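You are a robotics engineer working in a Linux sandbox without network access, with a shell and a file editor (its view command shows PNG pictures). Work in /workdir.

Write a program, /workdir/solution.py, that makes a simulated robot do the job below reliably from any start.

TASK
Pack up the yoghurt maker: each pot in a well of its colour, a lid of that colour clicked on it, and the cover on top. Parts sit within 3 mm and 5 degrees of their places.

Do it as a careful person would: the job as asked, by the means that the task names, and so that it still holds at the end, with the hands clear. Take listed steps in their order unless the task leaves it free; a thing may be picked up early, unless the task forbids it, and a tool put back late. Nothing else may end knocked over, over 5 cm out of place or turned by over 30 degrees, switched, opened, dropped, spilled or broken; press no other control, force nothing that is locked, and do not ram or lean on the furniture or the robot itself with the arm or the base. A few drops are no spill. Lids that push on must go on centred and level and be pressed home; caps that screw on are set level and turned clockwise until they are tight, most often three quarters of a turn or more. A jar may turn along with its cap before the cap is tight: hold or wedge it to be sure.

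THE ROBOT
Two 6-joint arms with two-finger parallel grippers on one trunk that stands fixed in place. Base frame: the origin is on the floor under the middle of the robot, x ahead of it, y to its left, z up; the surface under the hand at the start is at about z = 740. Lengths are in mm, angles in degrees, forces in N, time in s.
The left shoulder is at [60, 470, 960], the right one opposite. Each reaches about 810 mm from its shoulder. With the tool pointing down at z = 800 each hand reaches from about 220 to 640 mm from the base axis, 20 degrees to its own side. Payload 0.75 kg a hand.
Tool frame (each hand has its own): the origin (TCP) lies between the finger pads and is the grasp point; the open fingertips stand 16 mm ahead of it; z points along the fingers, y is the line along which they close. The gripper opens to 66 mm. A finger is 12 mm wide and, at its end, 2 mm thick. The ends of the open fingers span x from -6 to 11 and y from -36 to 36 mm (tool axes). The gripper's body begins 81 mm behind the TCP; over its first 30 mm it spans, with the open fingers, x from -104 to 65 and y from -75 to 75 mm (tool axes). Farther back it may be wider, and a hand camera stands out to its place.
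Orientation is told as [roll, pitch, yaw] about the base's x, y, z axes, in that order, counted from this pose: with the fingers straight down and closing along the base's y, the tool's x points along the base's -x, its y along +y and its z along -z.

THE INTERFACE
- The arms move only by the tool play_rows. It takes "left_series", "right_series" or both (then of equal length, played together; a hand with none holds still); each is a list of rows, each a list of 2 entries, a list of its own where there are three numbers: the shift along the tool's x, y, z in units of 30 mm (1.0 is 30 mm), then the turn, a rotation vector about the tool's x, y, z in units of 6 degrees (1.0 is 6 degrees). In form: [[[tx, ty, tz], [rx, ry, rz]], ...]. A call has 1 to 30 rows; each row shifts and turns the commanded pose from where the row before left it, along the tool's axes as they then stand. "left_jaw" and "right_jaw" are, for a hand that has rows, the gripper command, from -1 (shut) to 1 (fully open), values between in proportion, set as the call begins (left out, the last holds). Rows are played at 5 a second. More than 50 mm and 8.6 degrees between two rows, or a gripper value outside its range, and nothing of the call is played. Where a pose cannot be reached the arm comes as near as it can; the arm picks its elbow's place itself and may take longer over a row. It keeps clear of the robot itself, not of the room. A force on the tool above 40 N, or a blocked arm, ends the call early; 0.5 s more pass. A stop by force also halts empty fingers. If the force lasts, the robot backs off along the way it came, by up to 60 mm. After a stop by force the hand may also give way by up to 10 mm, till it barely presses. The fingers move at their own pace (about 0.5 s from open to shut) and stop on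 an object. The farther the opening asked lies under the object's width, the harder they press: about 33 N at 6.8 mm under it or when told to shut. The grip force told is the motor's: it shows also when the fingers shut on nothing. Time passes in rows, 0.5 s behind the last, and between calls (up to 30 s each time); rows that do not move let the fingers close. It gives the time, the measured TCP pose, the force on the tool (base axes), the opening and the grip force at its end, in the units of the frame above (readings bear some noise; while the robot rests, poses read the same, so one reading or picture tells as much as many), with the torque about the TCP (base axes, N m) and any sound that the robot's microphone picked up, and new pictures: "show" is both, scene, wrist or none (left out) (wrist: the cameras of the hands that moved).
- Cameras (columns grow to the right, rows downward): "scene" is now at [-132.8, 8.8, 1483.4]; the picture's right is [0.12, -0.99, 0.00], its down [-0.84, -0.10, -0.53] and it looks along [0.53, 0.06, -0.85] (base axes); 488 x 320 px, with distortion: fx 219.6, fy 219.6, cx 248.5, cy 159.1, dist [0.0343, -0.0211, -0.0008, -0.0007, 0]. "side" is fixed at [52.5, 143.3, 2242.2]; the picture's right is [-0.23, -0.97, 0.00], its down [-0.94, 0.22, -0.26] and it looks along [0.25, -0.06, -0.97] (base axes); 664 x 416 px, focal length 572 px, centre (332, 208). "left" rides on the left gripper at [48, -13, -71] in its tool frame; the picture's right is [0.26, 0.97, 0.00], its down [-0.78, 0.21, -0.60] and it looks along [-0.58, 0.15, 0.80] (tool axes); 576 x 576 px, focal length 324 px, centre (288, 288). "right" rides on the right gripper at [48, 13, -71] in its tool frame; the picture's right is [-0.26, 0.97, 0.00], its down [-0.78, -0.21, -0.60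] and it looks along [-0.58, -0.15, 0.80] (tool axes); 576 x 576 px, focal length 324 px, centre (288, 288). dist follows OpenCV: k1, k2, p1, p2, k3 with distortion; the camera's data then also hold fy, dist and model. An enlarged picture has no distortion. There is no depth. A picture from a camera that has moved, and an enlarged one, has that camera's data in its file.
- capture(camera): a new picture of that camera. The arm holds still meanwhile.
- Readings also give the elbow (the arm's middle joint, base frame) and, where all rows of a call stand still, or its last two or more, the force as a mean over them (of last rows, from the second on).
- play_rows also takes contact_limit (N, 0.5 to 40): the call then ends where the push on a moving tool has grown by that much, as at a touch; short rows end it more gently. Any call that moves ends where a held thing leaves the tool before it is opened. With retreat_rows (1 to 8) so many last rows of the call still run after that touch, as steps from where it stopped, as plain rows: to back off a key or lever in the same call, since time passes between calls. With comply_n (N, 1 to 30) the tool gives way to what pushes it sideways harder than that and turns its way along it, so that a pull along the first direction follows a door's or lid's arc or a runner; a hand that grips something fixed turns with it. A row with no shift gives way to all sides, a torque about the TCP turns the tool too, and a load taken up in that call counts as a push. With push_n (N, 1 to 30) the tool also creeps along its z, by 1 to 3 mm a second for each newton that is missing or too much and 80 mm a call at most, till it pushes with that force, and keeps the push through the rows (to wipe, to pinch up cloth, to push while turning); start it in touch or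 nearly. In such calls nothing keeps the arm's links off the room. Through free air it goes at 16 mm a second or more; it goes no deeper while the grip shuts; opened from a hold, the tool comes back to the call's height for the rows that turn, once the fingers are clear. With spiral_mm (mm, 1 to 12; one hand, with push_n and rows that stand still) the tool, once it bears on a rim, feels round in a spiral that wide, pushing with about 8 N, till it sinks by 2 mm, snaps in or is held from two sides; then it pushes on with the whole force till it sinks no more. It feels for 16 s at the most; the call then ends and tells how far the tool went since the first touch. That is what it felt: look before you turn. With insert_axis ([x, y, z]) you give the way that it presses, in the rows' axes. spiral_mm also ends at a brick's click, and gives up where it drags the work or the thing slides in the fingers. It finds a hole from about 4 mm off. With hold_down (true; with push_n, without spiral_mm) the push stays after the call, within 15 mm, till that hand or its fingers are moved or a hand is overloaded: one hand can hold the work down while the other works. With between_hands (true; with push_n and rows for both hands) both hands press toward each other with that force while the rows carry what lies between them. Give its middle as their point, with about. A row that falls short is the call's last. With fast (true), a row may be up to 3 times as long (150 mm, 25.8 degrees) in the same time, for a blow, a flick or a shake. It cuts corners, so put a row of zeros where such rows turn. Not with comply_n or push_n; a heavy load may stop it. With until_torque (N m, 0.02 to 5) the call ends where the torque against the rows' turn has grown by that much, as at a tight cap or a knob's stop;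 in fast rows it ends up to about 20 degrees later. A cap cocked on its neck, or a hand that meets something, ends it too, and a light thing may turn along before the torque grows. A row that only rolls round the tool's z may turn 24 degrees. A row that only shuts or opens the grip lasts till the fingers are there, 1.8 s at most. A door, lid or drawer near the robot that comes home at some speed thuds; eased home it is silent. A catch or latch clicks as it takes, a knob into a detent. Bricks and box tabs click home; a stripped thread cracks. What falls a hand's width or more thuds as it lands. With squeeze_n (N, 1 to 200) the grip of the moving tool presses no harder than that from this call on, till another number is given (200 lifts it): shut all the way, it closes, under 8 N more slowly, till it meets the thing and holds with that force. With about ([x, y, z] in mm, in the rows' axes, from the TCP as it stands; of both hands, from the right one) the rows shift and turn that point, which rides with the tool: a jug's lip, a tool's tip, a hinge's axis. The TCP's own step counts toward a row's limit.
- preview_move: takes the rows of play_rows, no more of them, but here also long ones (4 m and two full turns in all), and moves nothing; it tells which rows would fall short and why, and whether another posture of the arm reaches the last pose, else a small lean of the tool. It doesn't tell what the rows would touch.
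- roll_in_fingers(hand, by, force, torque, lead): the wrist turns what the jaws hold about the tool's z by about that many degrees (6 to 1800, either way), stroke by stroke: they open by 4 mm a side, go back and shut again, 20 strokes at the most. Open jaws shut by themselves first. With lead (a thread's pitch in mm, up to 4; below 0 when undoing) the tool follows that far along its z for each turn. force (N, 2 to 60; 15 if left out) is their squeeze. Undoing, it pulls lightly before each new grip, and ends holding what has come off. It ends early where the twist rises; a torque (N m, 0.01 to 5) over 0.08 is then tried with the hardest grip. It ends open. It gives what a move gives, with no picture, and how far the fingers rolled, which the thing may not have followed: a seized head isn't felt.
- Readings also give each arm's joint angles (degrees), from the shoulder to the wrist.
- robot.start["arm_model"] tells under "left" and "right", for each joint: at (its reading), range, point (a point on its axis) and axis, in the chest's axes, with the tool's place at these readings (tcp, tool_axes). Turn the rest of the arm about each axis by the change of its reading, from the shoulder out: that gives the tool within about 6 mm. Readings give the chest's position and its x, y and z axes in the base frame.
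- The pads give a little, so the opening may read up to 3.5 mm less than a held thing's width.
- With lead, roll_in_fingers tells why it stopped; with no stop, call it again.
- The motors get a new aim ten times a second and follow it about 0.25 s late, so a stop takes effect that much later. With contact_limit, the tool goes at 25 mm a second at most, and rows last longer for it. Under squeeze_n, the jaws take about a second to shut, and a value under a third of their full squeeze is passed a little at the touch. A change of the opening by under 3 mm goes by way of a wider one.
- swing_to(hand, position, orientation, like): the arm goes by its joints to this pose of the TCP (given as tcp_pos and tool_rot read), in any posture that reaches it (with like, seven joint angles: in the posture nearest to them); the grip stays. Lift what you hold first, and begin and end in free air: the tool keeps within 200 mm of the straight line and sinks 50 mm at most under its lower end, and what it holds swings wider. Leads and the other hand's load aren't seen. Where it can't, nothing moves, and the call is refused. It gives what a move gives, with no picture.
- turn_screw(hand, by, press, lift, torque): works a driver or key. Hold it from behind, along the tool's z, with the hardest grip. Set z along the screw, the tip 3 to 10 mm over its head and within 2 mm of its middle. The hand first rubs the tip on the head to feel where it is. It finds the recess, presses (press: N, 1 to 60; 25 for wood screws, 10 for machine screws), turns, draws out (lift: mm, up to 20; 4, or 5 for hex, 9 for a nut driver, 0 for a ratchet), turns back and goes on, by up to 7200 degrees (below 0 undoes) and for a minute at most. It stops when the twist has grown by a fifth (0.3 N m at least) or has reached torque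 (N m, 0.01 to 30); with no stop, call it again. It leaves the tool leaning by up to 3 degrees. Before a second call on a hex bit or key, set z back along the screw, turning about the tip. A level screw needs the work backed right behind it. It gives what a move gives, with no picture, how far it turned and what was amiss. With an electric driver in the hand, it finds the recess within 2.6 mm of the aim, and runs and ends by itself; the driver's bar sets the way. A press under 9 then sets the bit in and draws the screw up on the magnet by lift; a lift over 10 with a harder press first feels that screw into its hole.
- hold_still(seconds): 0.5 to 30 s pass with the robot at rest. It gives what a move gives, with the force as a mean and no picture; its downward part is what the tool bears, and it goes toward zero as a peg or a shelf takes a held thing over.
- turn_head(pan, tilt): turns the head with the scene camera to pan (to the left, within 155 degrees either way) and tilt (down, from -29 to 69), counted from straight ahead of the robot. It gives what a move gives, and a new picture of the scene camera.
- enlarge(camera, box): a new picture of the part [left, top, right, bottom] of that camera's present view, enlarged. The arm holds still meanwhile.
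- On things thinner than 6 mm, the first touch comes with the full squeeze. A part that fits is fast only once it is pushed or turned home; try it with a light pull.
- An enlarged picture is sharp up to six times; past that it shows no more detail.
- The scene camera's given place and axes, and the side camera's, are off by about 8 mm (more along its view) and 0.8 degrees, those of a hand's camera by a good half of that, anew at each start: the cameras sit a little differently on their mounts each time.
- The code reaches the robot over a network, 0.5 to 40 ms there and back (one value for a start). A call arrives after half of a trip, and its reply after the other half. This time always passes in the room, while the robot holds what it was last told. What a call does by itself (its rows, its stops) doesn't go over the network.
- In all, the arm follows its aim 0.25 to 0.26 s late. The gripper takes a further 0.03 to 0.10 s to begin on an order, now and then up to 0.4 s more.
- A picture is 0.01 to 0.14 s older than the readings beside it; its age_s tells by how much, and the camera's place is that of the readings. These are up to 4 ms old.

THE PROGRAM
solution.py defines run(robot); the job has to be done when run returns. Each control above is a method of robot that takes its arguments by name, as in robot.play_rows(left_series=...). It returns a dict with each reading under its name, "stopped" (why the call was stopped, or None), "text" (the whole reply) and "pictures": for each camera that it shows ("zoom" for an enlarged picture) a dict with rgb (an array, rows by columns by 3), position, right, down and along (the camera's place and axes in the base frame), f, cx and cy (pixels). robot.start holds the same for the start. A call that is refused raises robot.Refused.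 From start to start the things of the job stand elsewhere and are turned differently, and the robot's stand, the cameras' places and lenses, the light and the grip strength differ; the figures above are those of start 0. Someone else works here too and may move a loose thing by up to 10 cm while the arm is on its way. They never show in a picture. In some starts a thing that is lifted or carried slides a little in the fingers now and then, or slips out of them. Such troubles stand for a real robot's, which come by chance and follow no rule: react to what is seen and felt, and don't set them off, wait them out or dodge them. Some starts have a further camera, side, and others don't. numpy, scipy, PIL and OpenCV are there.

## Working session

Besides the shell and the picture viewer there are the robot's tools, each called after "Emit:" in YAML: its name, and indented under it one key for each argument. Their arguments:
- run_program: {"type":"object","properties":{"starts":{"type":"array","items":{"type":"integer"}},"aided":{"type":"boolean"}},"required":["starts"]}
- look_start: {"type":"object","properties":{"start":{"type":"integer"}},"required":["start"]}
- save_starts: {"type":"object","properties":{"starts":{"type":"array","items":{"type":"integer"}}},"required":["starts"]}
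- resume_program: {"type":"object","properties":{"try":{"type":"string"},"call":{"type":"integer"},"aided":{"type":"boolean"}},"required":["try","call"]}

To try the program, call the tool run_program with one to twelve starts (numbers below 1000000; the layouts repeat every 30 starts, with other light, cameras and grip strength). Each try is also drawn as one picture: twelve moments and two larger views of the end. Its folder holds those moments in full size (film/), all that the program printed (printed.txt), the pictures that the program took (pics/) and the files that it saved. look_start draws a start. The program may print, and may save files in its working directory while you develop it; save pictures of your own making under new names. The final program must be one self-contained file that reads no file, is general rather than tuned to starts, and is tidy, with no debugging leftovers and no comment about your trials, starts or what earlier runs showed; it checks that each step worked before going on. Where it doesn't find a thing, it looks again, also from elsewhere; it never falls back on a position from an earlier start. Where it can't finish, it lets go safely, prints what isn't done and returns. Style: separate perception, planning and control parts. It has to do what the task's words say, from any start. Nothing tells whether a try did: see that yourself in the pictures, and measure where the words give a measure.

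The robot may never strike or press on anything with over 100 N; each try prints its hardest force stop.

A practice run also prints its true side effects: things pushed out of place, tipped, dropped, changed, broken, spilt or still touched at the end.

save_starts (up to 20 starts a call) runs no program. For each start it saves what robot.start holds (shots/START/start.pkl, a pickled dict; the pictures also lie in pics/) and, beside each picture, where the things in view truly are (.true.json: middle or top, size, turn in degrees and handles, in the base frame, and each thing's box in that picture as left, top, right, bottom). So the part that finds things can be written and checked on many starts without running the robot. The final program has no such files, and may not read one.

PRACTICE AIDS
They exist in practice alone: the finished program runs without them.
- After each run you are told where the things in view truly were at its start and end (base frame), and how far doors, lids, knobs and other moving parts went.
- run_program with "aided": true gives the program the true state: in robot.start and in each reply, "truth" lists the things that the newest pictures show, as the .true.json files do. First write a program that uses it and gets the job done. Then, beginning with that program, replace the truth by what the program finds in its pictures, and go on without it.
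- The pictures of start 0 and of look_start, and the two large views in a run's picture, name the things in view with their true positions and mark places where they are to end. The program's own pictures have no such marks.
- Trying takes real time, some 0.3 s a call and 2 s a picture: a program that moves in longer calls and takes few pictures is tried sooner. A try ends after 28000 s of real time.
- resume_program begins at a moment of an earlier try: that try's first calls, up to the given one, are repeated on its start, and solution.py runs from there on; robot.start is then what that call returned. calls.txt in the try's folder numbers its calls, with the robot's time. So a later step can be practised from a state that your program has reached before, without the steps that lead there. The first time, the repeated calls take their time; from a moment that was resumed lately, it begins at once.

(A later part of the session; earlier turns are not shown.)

```bash
cd /workdir && cat src/c_world.py src/d_plan.py
```

```text
# ======================================================================================
# Perception: the map of the table
# ======================================================================================

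STOCK = {("cover", BLUE): 1, **{(kind, colour): 2 for kind in ("pot", "lid") for colour in (RED, YELLOW, BLUE)}}
SEAT_Z = {"pot": WELL_FLOOR_Z, "lid": WELL_FLOOR_Z + LID_SEAT_Z, "cover": DECK_Z}
MOVED_BY = 130.0
NEAR = 300.0  # only from nearer than this does a part's size in the picture tell its height


@dataclass(eq=False)
class Thing:
    kind: str
    colour: int
    pose: np.ndarray
    doubt: float  # how far off the pose may be, in mm
    lost: bool = False
    held: bool = False
    packed: bool = False

    def __str__(self):
        return f"{COLOURS[self.colour]} {self.kind}" if self.kind in ("pot", "lid") else self.kind

    @property
    def solids(self):
        return [(self.pose, solid) for solid in SHAPES[self.kind].solids]

    @property
    def opaque(self):
        return self.solids[self.kind == "cover":]

    @property
    def corners(self):
        return np.vstack([apply(pose, solid.corners()) for pose, solid in self.solids])


def top_of(kind, pose):
    return apply(pose, SHAPES[kind].height * UP)


def tilt_of(pose):
    return angle_between(pose[:3, 2], UP)


def levelled(kind, pose):
    """The pose set upright about the part's top."""
    rotation = turn_onto(pose[:3, 2], UP) @ pose[:3, :3]
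    return frame(rotation, top_of(kind, pose) - SHAPES[kind].height * UP)


def squared(kind, pose):
    """A part's pose in the tool frame once the closing fingers have centred and squared it."""
    up, across = unit(pose[:3, 2] * [1, 0, 1]), np.array([0, 1, 0])
    return frame(np.c_[np.cross(across, up), across, up], top_of(kind, pose) * [1, 0, 1] - SHAPES[kind].height * up)


def sight_load(view, load, tool, grip):
    """Looks for a part in the fingers, where it may have slid or swung about their closing line."""
    best = Sighting(None, None, 0, 0)
    for swing, slide in [(0, 0), *((swing, 12) for swing in (0, -10, 10, -20, 20, -35, 35))]:
        guess = swung(tool, rot(1, swing), GRIP_POINT) @ inverse(grip)
        if slide:
            guess = tool @ squared(load.kind, inverse(tool) @ align(view, load.kind, load.colour, guess, slide))
        sighting = fit(view, load.kind, load.colour, guess, [0.3, 4 if slide else 2, 0.2, 3, 0.5, 3], 2.5)
        if sighting.support > best.support + 0.08:
            best = sighting
        if best.support > 0.75:
            break
    return best


def hider(solids):
    """Makes a test of which points these solids, each with its pose, hide from an eye."""
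    solids = [(inverse(pose), solid) for pose, solid in solids]

    def hidden(points, eye):
        result = np.zeros(len(points), bool)
        for to_local, solid in solids:
            result |= solid.hides(apply(to_local, points), apply(to_local, eye), 2.5)
        return result

    return hidden


def distance_to(solids, points):
    """The distance of each point from the nearest of these solids."""
    nearest = np.full(points.shape[:-1], 1e3)
    for pose, solid in solids:
        nearest = np.minimum(nearest, solid.distance(apply(inverse(pose), points)))
    return nearest


class World:
    """Where the things are, kept up to date from every view."""

    def __init__(self):
        self.base, self.things, self.boards, self.refuted = None, [], [], []
        self.table = None

    def solids(self, without=()):
        return [solid for thing in [self.base, *self.things] if thing not in without for solid in thing.solids]

    def ground(self, points):
        """Height of the table or board under each point."""
        on_board = distance_to(self.boards, points * [1, 1, 0] + (TABLE_Z + 1) * UP) < 0
        return TABLE_Z + BOARD_SIZE[2] * on_board

    def seat(self, kind, well=None):
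        return self.base.pose @ frame(position=SEAT_Z[kind] * UP + (0 if well is None else WELLS[well]))

    def mouth(self, well):
        """The seat for a lid, on the pot as it stands in its well."""
        seat = self.seat("lid", well)
        offset = (top_of("pot", self.packed("pot", well).pose) - seat[:3, 3]) * [1, 1, 0]
        return shifted(seat, unit(offset) * min(0.7 * norm(offset), WELL_RADIUS - POT_RADIUS))

    def sits(self, thing, well):
        """Whether a thing sits in its place in the base."""
        offset = (inverse(self.seat(thing.kind, well)) @ thing.pose)[:3, 3]
        return not thing.lost and norm(offset[:2]) < 4 and abs(offset[2]) < 3.5 and tilt_of(thing.pose) < 3

    def packed(self, kind, well):
        """The thing that was packed in this place, if any."""
        seat = self.seat(kind, well)[:2, 3]
        return next((thing for thing in self.things
                     if thing.kind == kind and thing.packed and norm(thing.pose[:2, 3] - seat) < 20), None)

    def missing(self, kind, colour):
        known = sum((thing.kind, thing.colour) == (kind, colour) and not thing.lost for thing in self.things)
        return STOCK.get((kind, colour), 0) - known

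    @property
    def complete(self):
        return not self.base.lost and not any(self.missing(*sort) for sort in STOCK)

    def mark_out_table(self):
        """The table is known to reach as far as the things that stand on it."""
        feet = [apply(pose, solid.corners()) for pose, solid in self.solids() + self.boards]
        self.table = cv2.convexHull(np.float32(np.vstack(feet)[:, :2]))

    def _carry_contents(self, pose):
        """What is packed moves with the base."""
        for thing in self.things:
            if distance_to(self.base.solids, thing.pose[:3, 3] * [1, 1, 0] + self.base.pose[2, 3] * UP) < 1 and not thing.held:
                thing.pose = pose @ inverse(self.base.pose) @ thing.pose

    def sight(self, view, thing, reach, hand=()):
        """Looks for a thing within reach of where it is thought to be."""
        kind, guess = thing.kind, thing.pose
        others = [other for other in self.things if other is not thing and not other.lost]
        hidden = hider([*hand, *(solid for other in others for solid in other.opaque),
                        *self.base.solids * (kind in ("pot", "lid"))])
        if reach > 3:
            top = top_of(kind, align(view, kind, thing.colour, guess, reach, hidden))
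            level = top_of(kind, guess)
            guess = shifted(guess, view.at_height(view.pixels(top), level[2]) - level)
        lean, turn = {"base": (0.1, 1), "cover": (2, 8)}.get(kind, (8, 1))
        rise = 5 if norm(guess[:3, 3] - view.eye) < NEAR and kind != "base" else 0.5
        sighting = fit(view, kind, thing.colour, guess, [lean, lean, turn, 10, 10, rise], 4, hidden)
        if sighting.support > 0.4 and kind != "base" and tilt_of(sighting.pose) < (1.5 if kind == "cover" else 3):
            return fit(view, kind, thing.colour, levelled(kind, sighting.pose), [0.1, 0.1, turn, 5, 5, rise], 1, hidden)
        return sighting

    def update(self, view, doubt_per_mm, hand=(), wanted=()):
        """Takes in a view; gives the things that it confirmed. Wanted things count as lost unless they show."""
        confirmed = []
        veiled = hider([thing.solids[0] for thing in self.things if thing.kind == "cover"])
        for thing in [self.base, *self.things]:
            top, is_base = top_of(thing.kind, thing.pose), thing is self.base
            if thing.held or (thing.packed and thing not in wanted) or not view.holds(view.pixels(top), -150 * is_base):
                thing.lost |= thing in wanted
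                continue
            doubt = doubt_per_mm * norm(top - view.eye)
            sighting = self.sight(view, thing, 2 * (doubt + thing.doubt) + 3, hand)
            if sighting.shown > (0.1 if is_base else 0.4) and sighting.support > 0.55:
                confirmed.append(thing)
                doubt /= sighting.shown ** 0.5
                moved = norm(top_of(thing.kind, sighting.pose) - top) > 2 * (doubt + thing.doubt) + 2
                if thing.lost or moved or doubt < 1.5 * thing.doubt:
                    self._set(thing, sighting.pose, doubt)
            elif thing in wanted or (sighting.shown > (0.2 if is_base else 0.7) and sighting.support < 0.3
                                     and not veiled(top[None], view.eye)[0]):
                thing.lost = True
                self.refuted.append((thing.kind, thing.pose[:3, 3], doubt))
        return confirmed + self.discover(view, doubt_per_mm, hand, confirmed)

    def _set(self, thing, pose, doubt):
        if thing is self.base:
            self._carry_contents(pose)
        thing.pose, thing.doubt, thing.lost = pose, doubt, False

    def discover(self, view, doubt_per_mm, hand, confirmed):
        """Explains strange patches of colour by things that are missing or may have been moved there."""
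        added = []
        for _ in range(3):
            count, candidates = len(added), []
            for guess in self._guesses(view):
                if self._identity(guess, confirmed + added):
                    sighting = self.sight(view, guess, 40, hand)
                    guess.pose, guess.doubt = sighting.pose, doubt_per_mm * norm(sighting.pose[:3, 3] - view.eye)
                    if sighting.support > 0.4:
                        candidates.append((sighting.support * sighting.shown ** 0.3, guess))
            for _, found in sorted(candidates, key=lambda candidate: -candidate[0]):
                thing = self._identity(found, confirmed + added)
                if thing and self._credible(view, found, hand):
                    self._set(thing, found.pose, found.doubt)
                    thing.packed = False
                    added.append(thing)
                    self.things += [thing] * (thing is found)
            if len(added) == count or self.complete:
                break
        return added

    def _identity(self, found, confirmed):
        """Which thing a find may be: a lost one, a new one, or one that stood close by; or None."""
        alike = sorted((thing for thing in self.things if (thing.kind, thing.colour) == (found.kind, found.colour)),
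                       key=lambda thing: norm(thing.pose[:3, 3] - found.pose[:3, 3]))
        if self.missing(found.kind, found.colour):
            return next((thing for thing in alike if thing.lost), found)
        return next((thing for thing in alike if not (thing.held or thing.packed or thing in confirmed)
                     and norm(thing.pose[:3, 3] - found.pose[:3, 3]) < MOVED_BY), None)

    def _guesses(self, view):
        unexplained = np.ones(view.size[::-1], np.uint8)
        for pose, solid in (solid for thing in [self.base, *self.things] if not thing.lost for solid in thing.opaque):
            corners = apply(inverse(view.pose) @ pose, solid.corners())
            if corners[:, 2].min() > 0:
                cv2.fillConvexPoly(unexplained, cv2.convexHull(np.int32(np.clip(view.project(corners), -9999, 9999))), 0)
        unexplained = cv2.erode(unexplained, np.ones((7, 7)))
        for colour in (RED, YELLOW, BLUE):
            _, _, sizes, middles = cv2.connectedComponentsWithStats((view.maps[colour] > 0.5) * unexplained)
            for area, middle in zip(sizes[1:, cv2.CC_STAT_AREA], middles[1:]):
                for kind, z in (("pot", 35), ("lid", 10), ("cover", 75)):
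                    foot = view.at_height(middle, TABLE_Z + 4 + z) - z * UP
                    depth = apply(inverse(view.pose), foot + z * UP)[2]
                    within = (WORK_AREA[0] < foot[:2]).all() and (foot[:2] < WORK_AREA[1]).all()
                    if within and 400 < area * (depth / view.focal) ** 2 < (3000 if kind == "cover" else 30000):
                        for yaw in range(0, 180, 20 if kind == "cover" else 180):
                            yield Thing(kind, colour, frame(rot(2, yaw), foot), 0)

    def _credible(self, view, thing, hand):
        foot = thing.pose[:3, 3]
        if norm(foot - view.eye) > NEAR:
            rest = self.ground(foot) if tilt_of(thing.pose) < 5 else TABLE_Z + 5
            top = top_of(thing.kind, thing.pose)
            thing.pose = shifted(thing.pose, view.at_height(view.pixels(top), top[2] + rest - foot[2]) - top)
        sighting = self.sight(view, thing, 0, hand)
        thing.pose = sighting.pose
        others = self.solids(without=[other for other in [self.base, *self.things] if other.lost])
        refuted = any(kind == thing.kind and norm(place - thing.pose[:3, 3]) < 20 and doubt < thing.doubt / 2
                      for kind, place, doubt in self.refuted)
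        return (sighting.shown > 0.4 and sighting.support > (0.75 if thing.kind == "cover" else 0.6) and not refuted
                and distance_to(others, thing.corners).min() > -15)


# ======================================================================================
# Perception: calibration of the joints' offsets and the cameras' mounts
# ======================================================================================

JOINT_SPREAD = np.array([0.7, 0.7, 0.7, 1.5, 1.5, 3.0])
HAND_MOUNT_SPREAD = np.array([0.4, 0.4, 0.4, 4, 4, 6])
SCENE_MOUNT_SPREAD = np.array([0.7, 0.7, 0.7, 7, 7, 12])
MODEL_NOISE = np.array([0.05, 0.05, 0.05, 0.2, 0.2, 0.2])


class Fix:
    """A sighting kept in the camera's own frame, so that it can be held against any calibration."""

    def __init__(self, view, sighting):
        self.pose = inverse(view.pose) @ sighting.pose
        spread = inverse(sighting.weight + 1e-6 * np.eye(6)) + np.diag(MODEL_NOISE ** 2)
        self.whiten = np.linalg.cholesky(inverse(spread)).T

    def misfit(self, camera, pose):
        return self.whiten @ pose_to_twist(inverse(camera @ self.pose) @ pose)


def solve(misfits, spread):
    """The most likely unknowns, given their spread about zero and the misfits that they leave."""
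    return spread * least_squares(lambda x: np.r_[misfits(x * spread), x], np.zeros(len(spread)),
                                  loss="soft_l1", f_scale=3.0, diff_step=None).x


def calibrate_arm(kinematics, mount, fingers, shots, base, base_spread):
    """Joint offsets, camera mount and base pose from (joint readings, fix of the base) pairs."""

    def misfits(x):
        true_mount, true_base = mount @ twist_to_pose(x[6:12]), base @ twist_to_pose(x[12:])
        return np.concatenate([fix.misfit(true_mount, np.eye(4)) for fix in fingers] + [
            fix.misfit(kinematics.forward(reading + x[:6]) @ true_mount, true_base) for reading, fix in shots])

    x = solve(misfits, np.r_[JOINT_SPREAD, HAND_MOUNT_SPREAD, base_spread])
    return x[:6], mount @ twist_to_pose(x[6:12]), base @ twist_to_pose(x[12:]), np.sqrt(np.mean(misfits(x) ** 2))


def calibrate_scene(camera, fix, base):
    """The correction of the scene camera's pose that puts its fix on the base's known pose."""
    return twist_to_pose(solve(lambda x: fix.misfit(camera @ twist_to_pose(x), base), SCENE_MOUNT_SPREAD))


# ======================================================================================
# Planning
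# ======================================================================================

REACH = 595.0  # of the wrist from the shoulder
LIMIT_MARGIN = np.array([7, 1.5, 5, 45, 5, 7])
SAFE_Z = 865.0  # hand and load travel above this
HOVER, LIFT = 90.0, 70.0
PITCHES = np.r_[-40, -30, -20, -10, 0, 7, np.arange(15, 45, 5), np.arange(45, 63, 2.5)]
TURNS = {"pot": np.arange(0, 360, 10), "lid": np.arange(0, 360, 10), "cover": np.array([0, 180])}
WIDTH = {"pot": 2 * POT_RADIUS, "lid": 2 * LID_RADIUS, "cover": HANDLE_SIZE[1]}
GRASP_GAP = {"pot": OPEN_GAP, "lid": OPEN_GAP, "cover": 36.0}
RELEASE_GAP = {"pot": 61.0, "lid": 63.0, "cover": 30.0}
IMPOSSIBLE, RELAY_COST = 1e3, 5.0

# The arm takes a thing with this grip (the tool's pose in the thing's frame) and sets it down: on a
# free spot if one is given, else in its seat at this well.
Move = namedtuple("Move", "cost arm thing grip spot well", defaults=[None] * 5)
NO_MOVE = Move(IMPOSSIBLE)


def grips(arm, kind, pose):
    """Tool poses in the frame of a part at this pose, by pitch and by turn about the part's axis."""
    rotation = rot(1, -PITCHES) @ FINGERS_DOWN
    tips = np.array(finger_section(0, 0)) * [1, 0, 1] - GRIP_POINT
    dip = -(rotation @ tips.T)[:, 2].min(1)
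    height = {"pot": np.full(len(dip), 52.0), "lid": dip + 2.2, "cover": dip + COVER_SIZE[2] + 2.5}[kind]
    return turns(arm, kind, pose) @ frame(rotation, height[:, None] * UP - rotation @ GRIP_POINT)[:, None]


def turns(arm, kind, pose):
    """The turns that leave a part's shape as it is; a round part's begin straight away from the shoulder."""
    first = 0 if kind == "cover" else arm.kinematics.bearing(pose[:3, 3]) - heading_of(pose[:3, 0])
    return frame(rot(2, first + TURNS[kind]))


def nearest_turn(kind, pose, like):
    """The pose turned about its axis, as far as the part's shape allows, to be most like another."""
    turn = heading_of((inverse(pose) @ like)[:3, 0])
    return pose @ frame(rot(2, 180 * np.round(turn / 180) if kind == "cover" else turn))


def regripped(thing, planned, grip):
    """The same grip on a thing whose pose has been measured anew."""
    return inverse(thing.pose) @ nearest_turn(thing.kind, thing.pose, planned) @ grip


def seating_cost(pitch):
    return (pitch / 22) ** 2 + IMPOSSIBLE * (abs(pitch) > 40)


def relay_cost(pitch):
    return (pitch / 45) ** 2 + IMPOSSIBLE * (abs(pitch) > 62)


def least_pitch(arm, points):
    """About how far the hand must lean out to reach these points of the table."""
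    span = norm(points[..., :2] - arm.kinematics.shoulder[:2])
    return np.degrees(np.arcsin(np.clip((span - 582) / 208, 0, 1)))


def joint_strain(arm, tools):
    """How awkward these tool poses are for the arm."""
    joints, wrist = arm.kinematics.inverse(tools) - arm.offsets, arm.kinematics.wrist(tools)
    low, high = arm.kinematics.limits.T
    possible = ((joints > low + LIMIT_MARGIN) & (joints < high - LIMIT_MARGIN)).all(-1)
    possible &= (abs(joints[..., 0]) < 110) & (joints[..., 4] > 8) & (norm(wrist) < REACH) & (norm(wrist[..., :2]) > 130)
    strain = ((joints[..., 3] / 60) ** 2 + (joints[..., 5] / 110) ** 2 + np.maximum(norm(wrist) - 575, 0) / 25
              + np.maximum(25 - joints[..., 4], 0) / 10 + np.maximum(joints[..., 1] - 66, 0) / 2)
    return np.where(possible, strain, IMPOSSIBLE)


def clearance(solids, points, ceiling):
    """How far the points are from the solids; those above the ceiling count as clear."""
    room, low = np.full(points.shape[:-1], 50.0), points[..., 2] < ceiling
    room[low] = distance_to(solids, points[low])
    return room


def raised(kinematics, tool, points):
    """The pose lifted till the points that ride on it are at travel height, and drawn in if the arm needs that."""
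    tool = shifted(tool, max(SAFE_Z - apply(tool, points)[:, 2].min(), 0) * UP)
    wrist = kinematics.wrist(tool)
    excess = max(norm(wrist[:2]) - np.sqrt(max(REACH ** 2 - wrist[2] ** 2, 0)), 0)
    return shifted(tool, -excess * unit(wrist * [1, 1, 0]))


def straight(kinematics, start, end):
    """The joint path along a straight line."""
    turn = Rotation.from_matrix(start[:3, :3].T @ end[:3, :3]).as_rotvec()
    share = np.linspace(0, 1, 12)[:, None]
    return kinematics.inverse(frame(start[:3, :3] @ Rotation.from_rotvec(share * turn).as_matrix(),
                                    start[:3, 3] + share * (end[:3, 3] - start[:3, 3])))


def route(arm, tool):
    """Legs of a joint path: up, across above everything, and down to the tool pose."""
    kinematics, points = arm.kinematics, hand_points(arm.gap)
    if arm.load:
        points = np.vstack([points, *(apply(inverse(arm.grip), solid.corners()) for _, solid in arm.load.solids)])
    start, end = (raised(kinematics, pose, points) for pose in (arm.tool, tool))
    across = np.linspace(kinematics.inverse(start), kinematics.inverse(end), 25)
    while apply(kinematics.forward(across), points)[..., 2].min() < SAFE_Z - 12:
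        across[1:-1, 1] -= np.sin(np.linspace(0, np.pi, 25))[1:-1] ** 0.5
    return [straight(kinematics, arm.tool, start), across, straight(kinematics, end, tool)]


def parked(kinematics):
    """High above the shoulder, where the hand is out of the other's way and hides nothing."""
    return frame(rot(1, -25) @ FINGERS_DOWN, kinematics.shoulder + [300, 0, 215])


def viewpoint(arm, target, distance, pitch, turn):
    """A tool pose from which the hand's camera sees the target, leaning out or standing back as the arm needs."""
    for extra in range(0, 70, 10):
        rotation = rot(2, arm.kinematics.bearing(target)) @ rot(1, -pitch - extra) @ FINGERS_DOWN @ rot(2, turn)
        sights = np.arange(distance, 800, 20)[:, None] * unit(np.array([0, -0.15, 1]))
        tools = frame(rotation, target - apply(arm.mount, sights) @ rotation.T)
        good = (joint_strain(arm, tools) < IMPOSSIBLE) & (apply(tools, hand_points(OPEN_GAP))[..., 2].min(1) > SAFE_Z)
        if good.any():
            return tools[good][0]
    return None


class Planner:
    """Chooses arms, grips and places that keep the hand clear of what the map holds."""

    def __init__(self, world, arms):
        self.world, self.arms = world, arms

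    def strain(self, arm, part, grip, thing, gap):
        """The cost of coming down to and going up from a part with each grip, the fingers this far apart."""
        tools = part @ grip
        stations = np.stack([part @ shifted(grip, height * UP) for height in (0, 14, 35, LIFT)], axis=-3)
        cost = joint_strain(arm, stations).max(-1)
        possible = cost < IMPOSSIBLE
        if possible.any():
            hand = hand_points(gap)
            points = apply(stations[possible], hand)
            middle = tools[possible][:, :3, 3].mean(0)
            near = [solid for solid in self.world.solids(without=[thing]) if distance_to([solid], middle) < 210]
            room = clearance(near, points, SAFE_Z - 15).min((1, 2))
            body = points[:, 0, hand[:, 2] < -20, 2].min(1) - TABLE_Z - BOARD_SIZE[2]
            boards = clearance(self.world.boards, points[:, 0], TABLE_Z + BOARD_SIZE[2] - 2).min(1)
            cost[possible] += np.where((room < 1.5) | (body < 5), IMPOSSIBLE,
                                       6 * np.exp(-room / 4) + 5 * np.exp(-boards / 5))
        return cost

    def transfer(self, thing, start, goal, pitch_cost):
        """The best way for either arm to take a thing from start to goal."""
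        best = NO_MOVE
        for arm in self.arms:
            useful = (abs(PITCHES) > least_pitch(arm, np.array([start[:3, 3], goal[:3, 3]])).max() - 8)
            useful &= pitch_cost(PITCHES) < best.cost
            if useful.any():
                taking, putting = (grips(arm, thing.kind, pose)[useful] for pose in (start, goal))
                cost = self.strain(arm, goal, putting, thing, RELEASE_GAP[thing.kind]).min(1)
                cost = (cost + pitch_cost(PITCHES[useful]))[:, None]
                cost = cost + self.strain(arm, start, taking, thing, GRASP_GAP[thing.kind])
                if cost.min() < best.cost:
                    best = Move(cost.min(), arm, thing, taking.reshape(-1, 4, 4)[cost.argmin()])
        return best

    def packing(self, thing, well):
        """The next move that brings a thing to its seat: straight there, or by way of a relay."""
        seat = self.world.seat(thing.kind, well)
        direct = self.transfer(thing, thing.pose, seat, seating_cost)._replace(well=well)
        if direct.cost < RELAY_COST + 2 or thing.kind == "cover":
            return direct
        return min(direct, self.relay(thing, seat), key=lambda move: move.cost)

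    def relay(self, thing, seat):
        """The best move to a free place from which the thing can be taken on to its seat."""
        best = NO_MOVE
        for tried, spot in enumerate(self.spots(thing, seat)):
            if tried >= 3 and best.cost < RELAY_COST + 10:
                break
            onward = self.transfer(thing, spot, seat, seating_cost).cost + RELAY_COST
            if onward < best.cost:
                first = self.transfer(thing, thing.pose, spot, relay_cost)
                if first.cost + onward < best.cost:
                    best = first._replace(cost=first.cost + onward, spot=spot)
        return best

    def spots(self, thing, seat):
        """Free, flat places between a thing and its seat, the most promising first."""
        world = self.world
        places = grid(np.arange(260, world.base.pose[0, 3] + 61, 10), np.arange(-500, 800, 10), [TABLE_Z])
        places = places[[cv2.pointPolygonTest(world.table, place, True) > 12 for place in places[:, :2].tolist()]]
        ground = world.ground(places[:, None] + spokes(12) * 42)
        places[:, 2] = ground[:, 0]
        room = distance_to(world.solids(without=[thing]), places + 5 * UP) - LID_RADIUS
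        cost = 4 * np.exp(-room / 20) + IMPOSSIBLE * ((np.ptp(ground, axis=1) > 0) | (room < 18))
        for end, pitch_cost in ((thing.pose[:3, 3], relay_cost), (seat[:3, 3], seating_cost)):
            cost += norm(places - end) / 1000 + np.min(
                [pitch_cost(np.maximum(least_pitch(arm, places), least_pitch(arm, end))) for arm in self.arms], axis=0)
        for _ in range(12):
            if cost.min() < IMPOSSIBLE:
                place = places[cost.argmin()]
                cost = cost + IMPOSSIBLE * (norm(places - place) < 45)
                yield frame(position=place)

    def open_wells(self, kind):
        """The places that still lack a part of this kind, those hardest to reach first."""
        wells = [None] if kind == "cover" else sorted(range(len(WELLS)), key=lambda well: -min(
            norm(self.world.seat(kind, well)[:3, 3] - arm.kinematics.shoulder) for arm in self.arms))
        return [well for well in wells if not self.world.packed(kind, well)]

    def stage(self):
        """The kind of part whose turn it is; None once all are packed."""
        return next((kind for kind in ("pot", "lid", "cover") if self.open_wells(kind)), None)

    def next_move(self):
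        kind = self.stage()
        loose = [thing for thing in self.world.things if thing.kind == kind and not (thing.packed or thing.lost)]
        for well in self.open_wells(kind):
            moves = [self.packing(thing, well) for thing in loose if well is None or thing.colour == WELL_COLOURS[well]]
            move = min(moves, key=lambda move: move.cost, default=NO_MOVE)
            if move.cost < IMPOSSIBLE:
                return move
        return NO_MOVE

    def setting_down(self, arm, goal):
        """The goal, turned about its axis as best suits the grip that the arm has; None if no turn does."""
        kind = arm.load.kind
        goals = goal @ turns(arm, kind, goal)
        cost = self.strain(arm, goals, arm.grip, arm.load, RELEASE_GAP[kind])
        return goals[cost.argmin()] if cost.min() < IMPOSSIBLE else None

    def lookout(self, arm, tool):
        """A pose above a grasp pose, with much the same turn, from which the camera sees between the fingers."""
        leans = np.arange(-45, 46, 7.5)
        tools = np.stack([tool @ frame(rot(1, leans)) @ frame(position=-HOVER * share * UP) for share in (1, 1.5, 2.2)])
        room = clearance(self.world.solids(), apply(tools, hand_points(OPEN_GAP)), SAFE_Z).min(-1)
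        cost = joint_strain(arm, tools) + IMPOSSIBLE * (room < 12) + [[0], [2], [5]]
        cost += (leans / 20) ** 2 + 3 * (1 + tools[..., 2, 2])
        return tools.reshape(-1, 4, 4)[cost.argmin()] if cost.min() < IMPOSSIBLE else shifted(tool, LIFT * UP)
```

```bash
cd /workdir && cat src/e_control.py src/f_watch.py
```

```text
# ======================================================================================
# Control
# ======================================================================================

STIFFNESS = np.array([43.0, 265, 227, 78, 37, 10.4])  # N m per radian
LEAST_STEP = 0.02  # degrees
# What a fine move may miss by, as a twist in the base's axes.
LEEWAY, COVER_LEEWAY = np.array([1.2, 1.2, 2.5, 0.4, 0.4, 1.5]), np.array([0.4, 0.4, 0.2, 0.4, 0.4, 1])
ROW_SHIFT, ROW_TURN, MOST_ROWS = 30.0, 6.0, 30
FAST, CARRYING, SLOW, CREEPING = 36.0, 26.0, 12.0, 3.0  # mm per row


class Setback(Exception):
    """A step did not work; the job takes stock and tries again."""


def lead(kinematics, joints, way):
    """How far each joint's command must lead it against sag and friction, rising (way 1) or falling (-1)."""
    span = norm(kinematics.forward(joints)[:2, 3] - kinematics.shoulder[:2])
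    sag = np.array([0, 0.16 - span / 390, -0.55, 0, 0, 0])
    return sag + way * np.array([0.28, 0.1 + span / 1000, 0.38, 0.05, 0.03, 0.22])


def paced(kinematics, path, speed):
    """Samples a joint path row by row, easing in and out."""
    poses = kinematics.forward(path)
    angles = Rotation.from_matrix(np.swapaxes(poses[:-1, :3, :3], 1, 2) @ poses[1:, :3, :3]).magnitude()
    effort = np.max([norm(np.diff(poses[:, :3, 3], axis=0)) / speed, np.degrees(angles) / 6.5,
                     abs(np.diff(path, axis=0)).max(1) / 9], axis=0)
    done = np.r_[0, np.cumsum(effort + 1e-6)]
    count = int(np.ceil(done[-1] + 1.6)) if done[-1] > 0.5 else 1
    pace = np.minimum(1, 0.4 * (1 + np.minimum(np.arange(count), np.arange(count)[::-1])))
    stations = np.cumsum(pace) / pace.sum() * done[-1]
    return np.stack([np.interp(stations, done, joint) for joint in np.transpose(path)], axis=-1)


class Arm:
    """One arm: its calibration, its latest readings, and moves that make up for its soft joints."""

    def __init__(self, robot, side):
        self.robot, self.side = robot, side
        self.kinematics = Kinematics(robot.start, side)
        self.heard_snap = False
        self._read(robot.start)
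        self.way = np.zeros(6)
        self.command = self.reading + lead(self.kinematics, self.reading, self.way)
        self.offsets = np.zeros(6)
        self.mount = inverse(self.tool) @ told_pose(robot.start["pictures"][side])
        self.load = self.grip = None

    def _read(self, reply):
        turn = Rotation.from_euler("xyz", reply[self.side + "_tool_rot"], degrees=True).as_matrix()
        self.reading = self.kinematics.inverse(frame(turn @ FINGERS_DOWN, reply[self.side + "_tcp_pos"]))
        self.reply, self.gap = reply, reply[self.side + "_finger_gap"]
        self.heard_snap |= "snap" in reply["text"]

    @property
    def joints(self):
        return self.reading + self.offsets

    @property
    def tool(self):
        return self.kinematics.forward(self.joints)

    @property
    def solids(self):
        """What the hand itself puts in its camera's way."""
        return [(self.tool, box) for box in finger_boxes(self.gap)]

    @property
    def point(self):
        """The point of the tool frame that counts in fine moves: the load's foot, or the fingertips."""
        return inverse(self.grip)[:3, 3] if self.load else GRIP_POINT

    @property
    def leeway(self):
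        return COVER_LEEWAY if self.load and self.load.kind == "cover" else LEEWAY

    def holds(self, thing):
        return -5.5 < self.gap - WIDTH[thing.kind] < 2.5

    def miss(self, tool):
        return apply(self.tool, self.point) - apply(tool, self.point)

    def view(self):
        self.play([self.command], show="wrist")
        return View(self.reply["pictures"][self.side], self.tool @ self.mount)

    def enlarged_view(self, box):
        picture = self.robot.enlarge(camera=self.side, box=[int(edge) for edge in box])["pictures"]["zoom"]
        return View(picture, self.tool @ self.mount)

    def play(self, commands, **options):
        """Sends joint commands as rows of tool motion."""
        for first in range(0, len(commands), MOST_ROWS):
            batch = commands[first:first + MOST_ROWS]
            poses = self.kinematics.forward([self.command, *batch])
            steps = [pose_to_twist(step) for step in inverse(poses[:-1]) @ poses[1:]]
            rows = [[(step[3:] / ROW_SHIFT).tolist(), (step[:3] / ROW_TURN).tolist()] for step in steps]
            self._read(self.robot.play_rows(**{self.side + "_series": rows}, **options))
            self.command = np.array(batch[-1])
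            if self.reply["stopped"]:
                self.command, self.way = self.reading.copy(), np.zeros(6)
                raise Setback(f"the {self.side} arm was stopped: {self.reply['stopped']}")

    def follow(self, legs, speed):
        """Leads the joints along the legs of a path; gives which of them were moved."""
        at, command, commands = self.reading, self.command, []
        for goal in np.vstack([paced(self.kinematics, leg, speed) for leg in legs]) - self.offsets:
            moves = abs(goal - at) > LEAST_STEP
            self.way = np.where(moves, np.sign(goal - at), self.way)
            at = np.where(moves, goal, at)
            command = np.where(moves, goal + lead(self.kinematics, goal, self.way), command)
            commands.append(command)
        moved = command != self.command
        self.play(commands + [command])
        return moved

    def learn(self, gain):
        """In free air, where the joints came to rest tells what the robot's command truly is."""
        self.command = self.command + gain * (self.reading + lead(self.kinematics, self.reading, self.way) - self.command)

    def travel(self, tool):
        self.learn(self.follow(route(self, tool), CARRYING if self.load else FAST))

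    def slopes(self, joints):
        """The twist of the hand's point, in the base's axes, for a degree of each joint."""
        tool, nearby = self.kinematics.forward(joints), self.kinematics.forward(joints + 0.01 * np.eye(6))
        return 100 * np.c_[Rotation.from_matrix(nearby[:, :3, :3] @ tool[:3, :3].T).as_rotvec(degrees=True),
                           apply(nearby, self.point) - apply(tool, self.point)]

    def bend_for(self, force):
        """How far the commands must lead the joints for the hand's point to press down with this force."""
        return np.degrees(np.degrees(-force * self.slopes(self.joints)[:, 5] / 1000) / STIFFNESS)

    def easiest(self, tool):
        """Joints near enough to a pose that leave the sticky ones alone, or at least do not turn them back."""
        goal = self.kinematics.inverse(tool)
        slopes = self.slopes(goal) / self.leeway
        for sticky, onward in (([0, 1, 2], 1e-3), ([0, 1, 2], np.inf), ([1, 2], np.inf), ([1], np.inf)):
            bounds = np.full((2, 6), np.inf) * [[-1], [1]]
            bounds[:, sticky] = [sign * np.where(self.way[sticky] == sign, onward, 1e-3) for sign in (-1, 1)]
            best = lsq_linear(slopes.T, (goal - self.joints) @ slopes, bounds, method="bvls")
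            if norm(best.fun) < 1:
                return self.joints + best.x
        return goal

    def glide(self, tool, speed=SLOW, free=True):
        """Goes to a pose close by; gives how far the hand stayed from it."""
        moved = self.follow([np.linspace(self.joints, self.easiest(tool), 8)], speed)
        if free and norm(self.miss(tool)) < 8:
            self.learn(0.6 * moved)
        return self.miss(tool)

    def settle(self, tool, slack=2.0):
        """Corrects till the hand is within so many leeways of a pose."""
        for attempt in range(8):
            turn = Rotation.from_matrix(self.tool[:3, :3] @ tool[:3, :3].T).as_rotvec(degrees=True)
            if norm(np.r_[turn, self.miss(tool)] / self.leeway) < slack * (1 + attempt / 6):
                return
            if norm(self.glide(tool)) > 10:
                break
        if norm(self.miss(tool) * [1, 1, 0.6]) > 4:
            raise Setback(f"the {self.side} hand is held up")

    def press(self, force):
        """Bears down with a force, and lets off again."""
        rest, bend = self.command, self.bend_for(force)
        steps = 2 + int(force / 4)
        self.play([rest + bend * min(step / steps, 1) for step in range(1, steps + 3)])
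        self.play([rest + bend / 2, rest])

    def set_jaw(self, gap):
        self.play([self.command] * 4, **{self.side + "_jaw": float(np.clip(2 * gap / OPEN_GAP - 1, -1, 1))})


# ======================================================================================
# Looking: the pictures that keep the map and the calibration right
# ======================================================================================

HAND_DOUBT, SCENE_DOUBT = 0.004, 0.005  # mm per mm of distance
CALIBRATION_VIEWS = ((330, 0, 0), (260, -10, 65), (380, 25, 10), (250, -25, 0), (260, -10, -65), (230, 5, 0))
INSPECTION_VIEWS = ((260, -20, 0), (260, -20, 60), (260, -20, -60))


class Watcher:
    """Takes the cameras to where they are needed and feeds their pictures to the map."""

    def __init__(self, robot, world, arms):
        self.robot, self.world, self.arms = robot, world, arms
        self.scene_mount = np.eye(4)

    def park(self, but=None):
        for arm in self.arms:
            if arm is not but and norm(arm.tool[:3, 3] - parked(arm.kinematics)[:3, 3]) > 60:
                arm.travel(parked(arm.kinematics))

    def nearest_first(self, point):
        return sorted(self.arms, key=lambda arm: norm(arm.kinematics.shoulder - point))

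    def scene_pictures(self):
        """Enlarged pictures that together cover the work area."""
        self.park()
        whole = self.robot.turn_head(pan=0, tilt=50)["pictures"]["scene"]
        lens = Lens(whole, told_pose(whole))
        pixels = np.clip(lens.pixels(grid(*WORK_AREA.T, [TABLE_Z, TABLE_Z + 90])), 0, lens.size)
        tile = np.round(lens.size / 2.9)
        low = np.minimum(pixels.min(0), lens.size - tile)
        high = np.maximum(pixels.max(0) - tile, low)
        counts = np.ceil((high - low) / (tile - 8)).astype(int) + 1
        boxes = (np.r_[corner, corner + tile].astype(int) for corner in grid(*map(np.linspace, low, high, counts)))
        return [self.robot.enlarge(camera="scene", box=box.tolist())["pictures"]["zoom"] for box in boxes]

    def begin(self):
        """Finds the base, calibrates the arms and cameras on it, and maps the table."""
        world = self.world
        pictures = self.scene_pictures()
        told = told_pose(pictures[0])
        sighting = find_base(overhead(pictures, told))
        world.base = Thing("base", None, shifted(sighting.pose, (TABLE_Z - sighting.pose[2, 3]) * UP), 10)
        spreads = ([0.03, 0.03, 3, 20, 20, 0.3], [0.03, 0.03, 1, 2, 2, 0.3])
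        for arm, spread in zip(self.nearest_first(sighting.pose[:3, 3]), spreads):
            self.calibrate(arm, spread)
        self.scene_mount = calibrate_scene(told, Fix(Lens(pictures[0], told), sighting), world.base.pose)
        view = overhead(pictures, told @ self.scene_mount)
        world.boards = find_boards(view)
        world.update(view, SCENE_DOUBT)
        world.mark_out_table()

    def calibrate(self, arm, base_spread):
        self.park(but=arm)
        shots, fingers, mount, base = [], [], arm.mount, self.world.base
        first_guess = base.pose
        for distance, pitch, turn in CALIBRATION_VIEWS:
            tool = viewpoint(arm, top_of("base", base.pose), distance, pitch, turn)
            if tool is None:
                continue
            arm.travel(tool)
            view = arm.view()
            sighting = fit(view, "fingers", DARK, align(view, "fingers", DARK, arm.tool, 12), [0.5] * 3 + [6] * 3, 5)
            if sighting.support > 0.7:
                fingers.append((sighting.support * sighting.shown, Fix(view, sighting)))
            view, sighting = self.sight_base(arm, view)
            if sighting.support > 0.6 and sighting.shown > 0.3:
                shots.append((arm.reading, Fix(view, sighting)))
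                best_fingers = [fix for _, fix in sorted(fingers, key=lambda found: found[0])[-1:]]
                arm.offsets, arm.mount, base.pose, misfit = calibrate_arm(
                    arm.kinematics, mount, best_fingers, shots, first_guess, base_spread)
        LOG(arm.side, "cal", len(shots), len(fingers), arm.offsets, pose_to_twist(inverse(mount) @ arm.mount), base.pose[:3, 3], misfit)
        base.doubt = 1.5

    def sight_base(self, arm, view):
        """Fits the empty base freely, in an enlarged picture if it shows small."""
        hidden, spread = hider(arm.solids), [4, 4, 4, 20, 20, 20]
        sighting = fit(view, "base", None, align(view, "base", None, self.world.base.pose, 50, hidden), spread, 10, hidden)
        pixels = view.pixels(apply(sighting.pose, SHAPES["base"].solids[0].corners()))
        side = np.ptp(pixels, axis=0).max()
        if side < 300 and sighting.support > 0.4:
            corner = np.clip(pixels.mean(0) - side / 2, 0, view.size - side)
            view = arm.enlarged_view(np.r_[corner, corner + side])
            sighting = fit(view, "base", None, sighting.pose, spread, 3, hidden)
        return view, sighting

    def look(self, arm, *wanted):
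        """Updates the map, and the grip on what the hand holds, from the hand's camera."""
        view, load = arm.view(), arm.load
        if load:
            sighting = sight_load(view, load, arm.tool, arm.grip)
            if not arm.holds(load) or sighting.support < 0.5:
                raise Setback(f"the {load} is not where the hand took it")
            LOG("  in hand", pose_to_twist(arm.grip @ inverse(arm.tool) @ sighting.pose), sighting[2:])
            load.pose, arm.grip = sighting.pose, inverse(sighting.pose) @ arm.tool
        everything = [self.world.base, *self.world.things]; before = [t.pose for t in everything]; t0 = _time.process_time()
        confirmed = self.world.update(view, HAND_DOUBT, arm.solids, wanted)
        LOG("  look %.1fs" % (_time.process_time() - t0), len(confirmed), "lost", [str(t) for t in everything if t.lost], *[f"{t} {(top_of(t.kind, t.pose) - top_of(t.kind, b)).round(1)}" for t, b in zip(everything, before) if t in confirmed and (t in wanted or t.kind == 'base' or norm(t.pose[:3, 3] - b[:3, 3]) > 10)])
        return confirmed

    def look_at(self, point, distance, pitch, turn, *wanted):
        """Looks at a point with the nearest hand that can."""
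        for arm in self.nearest_first(point):
            tool = viewpoint(arm, point, distance, pitch, turn)
            if tool is not None:
                self.park(but=arm)
                arm.travel(tool)
                return self.look(arm, *wanted)
        return []

    def survey(self):
        world, pictures = self.world, self.scene_pictures()
        view = overhead(pictures, told_pose(pictures[0]) @ self.scene_mount)
        if world.base.lost:
            sighting = find_base(view)
            if sighting.support > 0.3:
                world._set(world.base, sighting.pose, 8)
        world.update(view, SCENE_DOUBT)
        LOG("  survey", [str(t) for t in world.things if t.lost], world.complete)

    def search(self):
        """Seeks what is missing: where it was, in the whole scene, and then place by place with the hands."""
        world = self.world
        for thing in [world.base, *world.things]:
            if thing.lost:
                self.look_at(thing.pose[:3, 3] * [1, 1, 0] + TABLE_Z * UP, 280, -15, 0)
        if not world.complete:
            self.survey()
        for place in grid([620, 380], range(-350, 951, 260), [TABLE_Z]):
            if not world.complete:
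                self.look_at(place, 300, -15, 0)

    def inspect(self):
        """Makes sure that every lid still sits on its pot."""
        world = self.world
        unseen = [thing for thing in world.things if thing.kind == "lid"]
        for distance, pitch, turn in INSPECTION_VIEWS:
            if unseen:
                confirmed = self.look_at(top_of("base", world.base.pose), distance, pitch, turn, *unseen)
                unseen = [lid for lid in unseen if lid not in confirmed]
        for lid in unseen:
            lid.packed = False
        return not unseen
```

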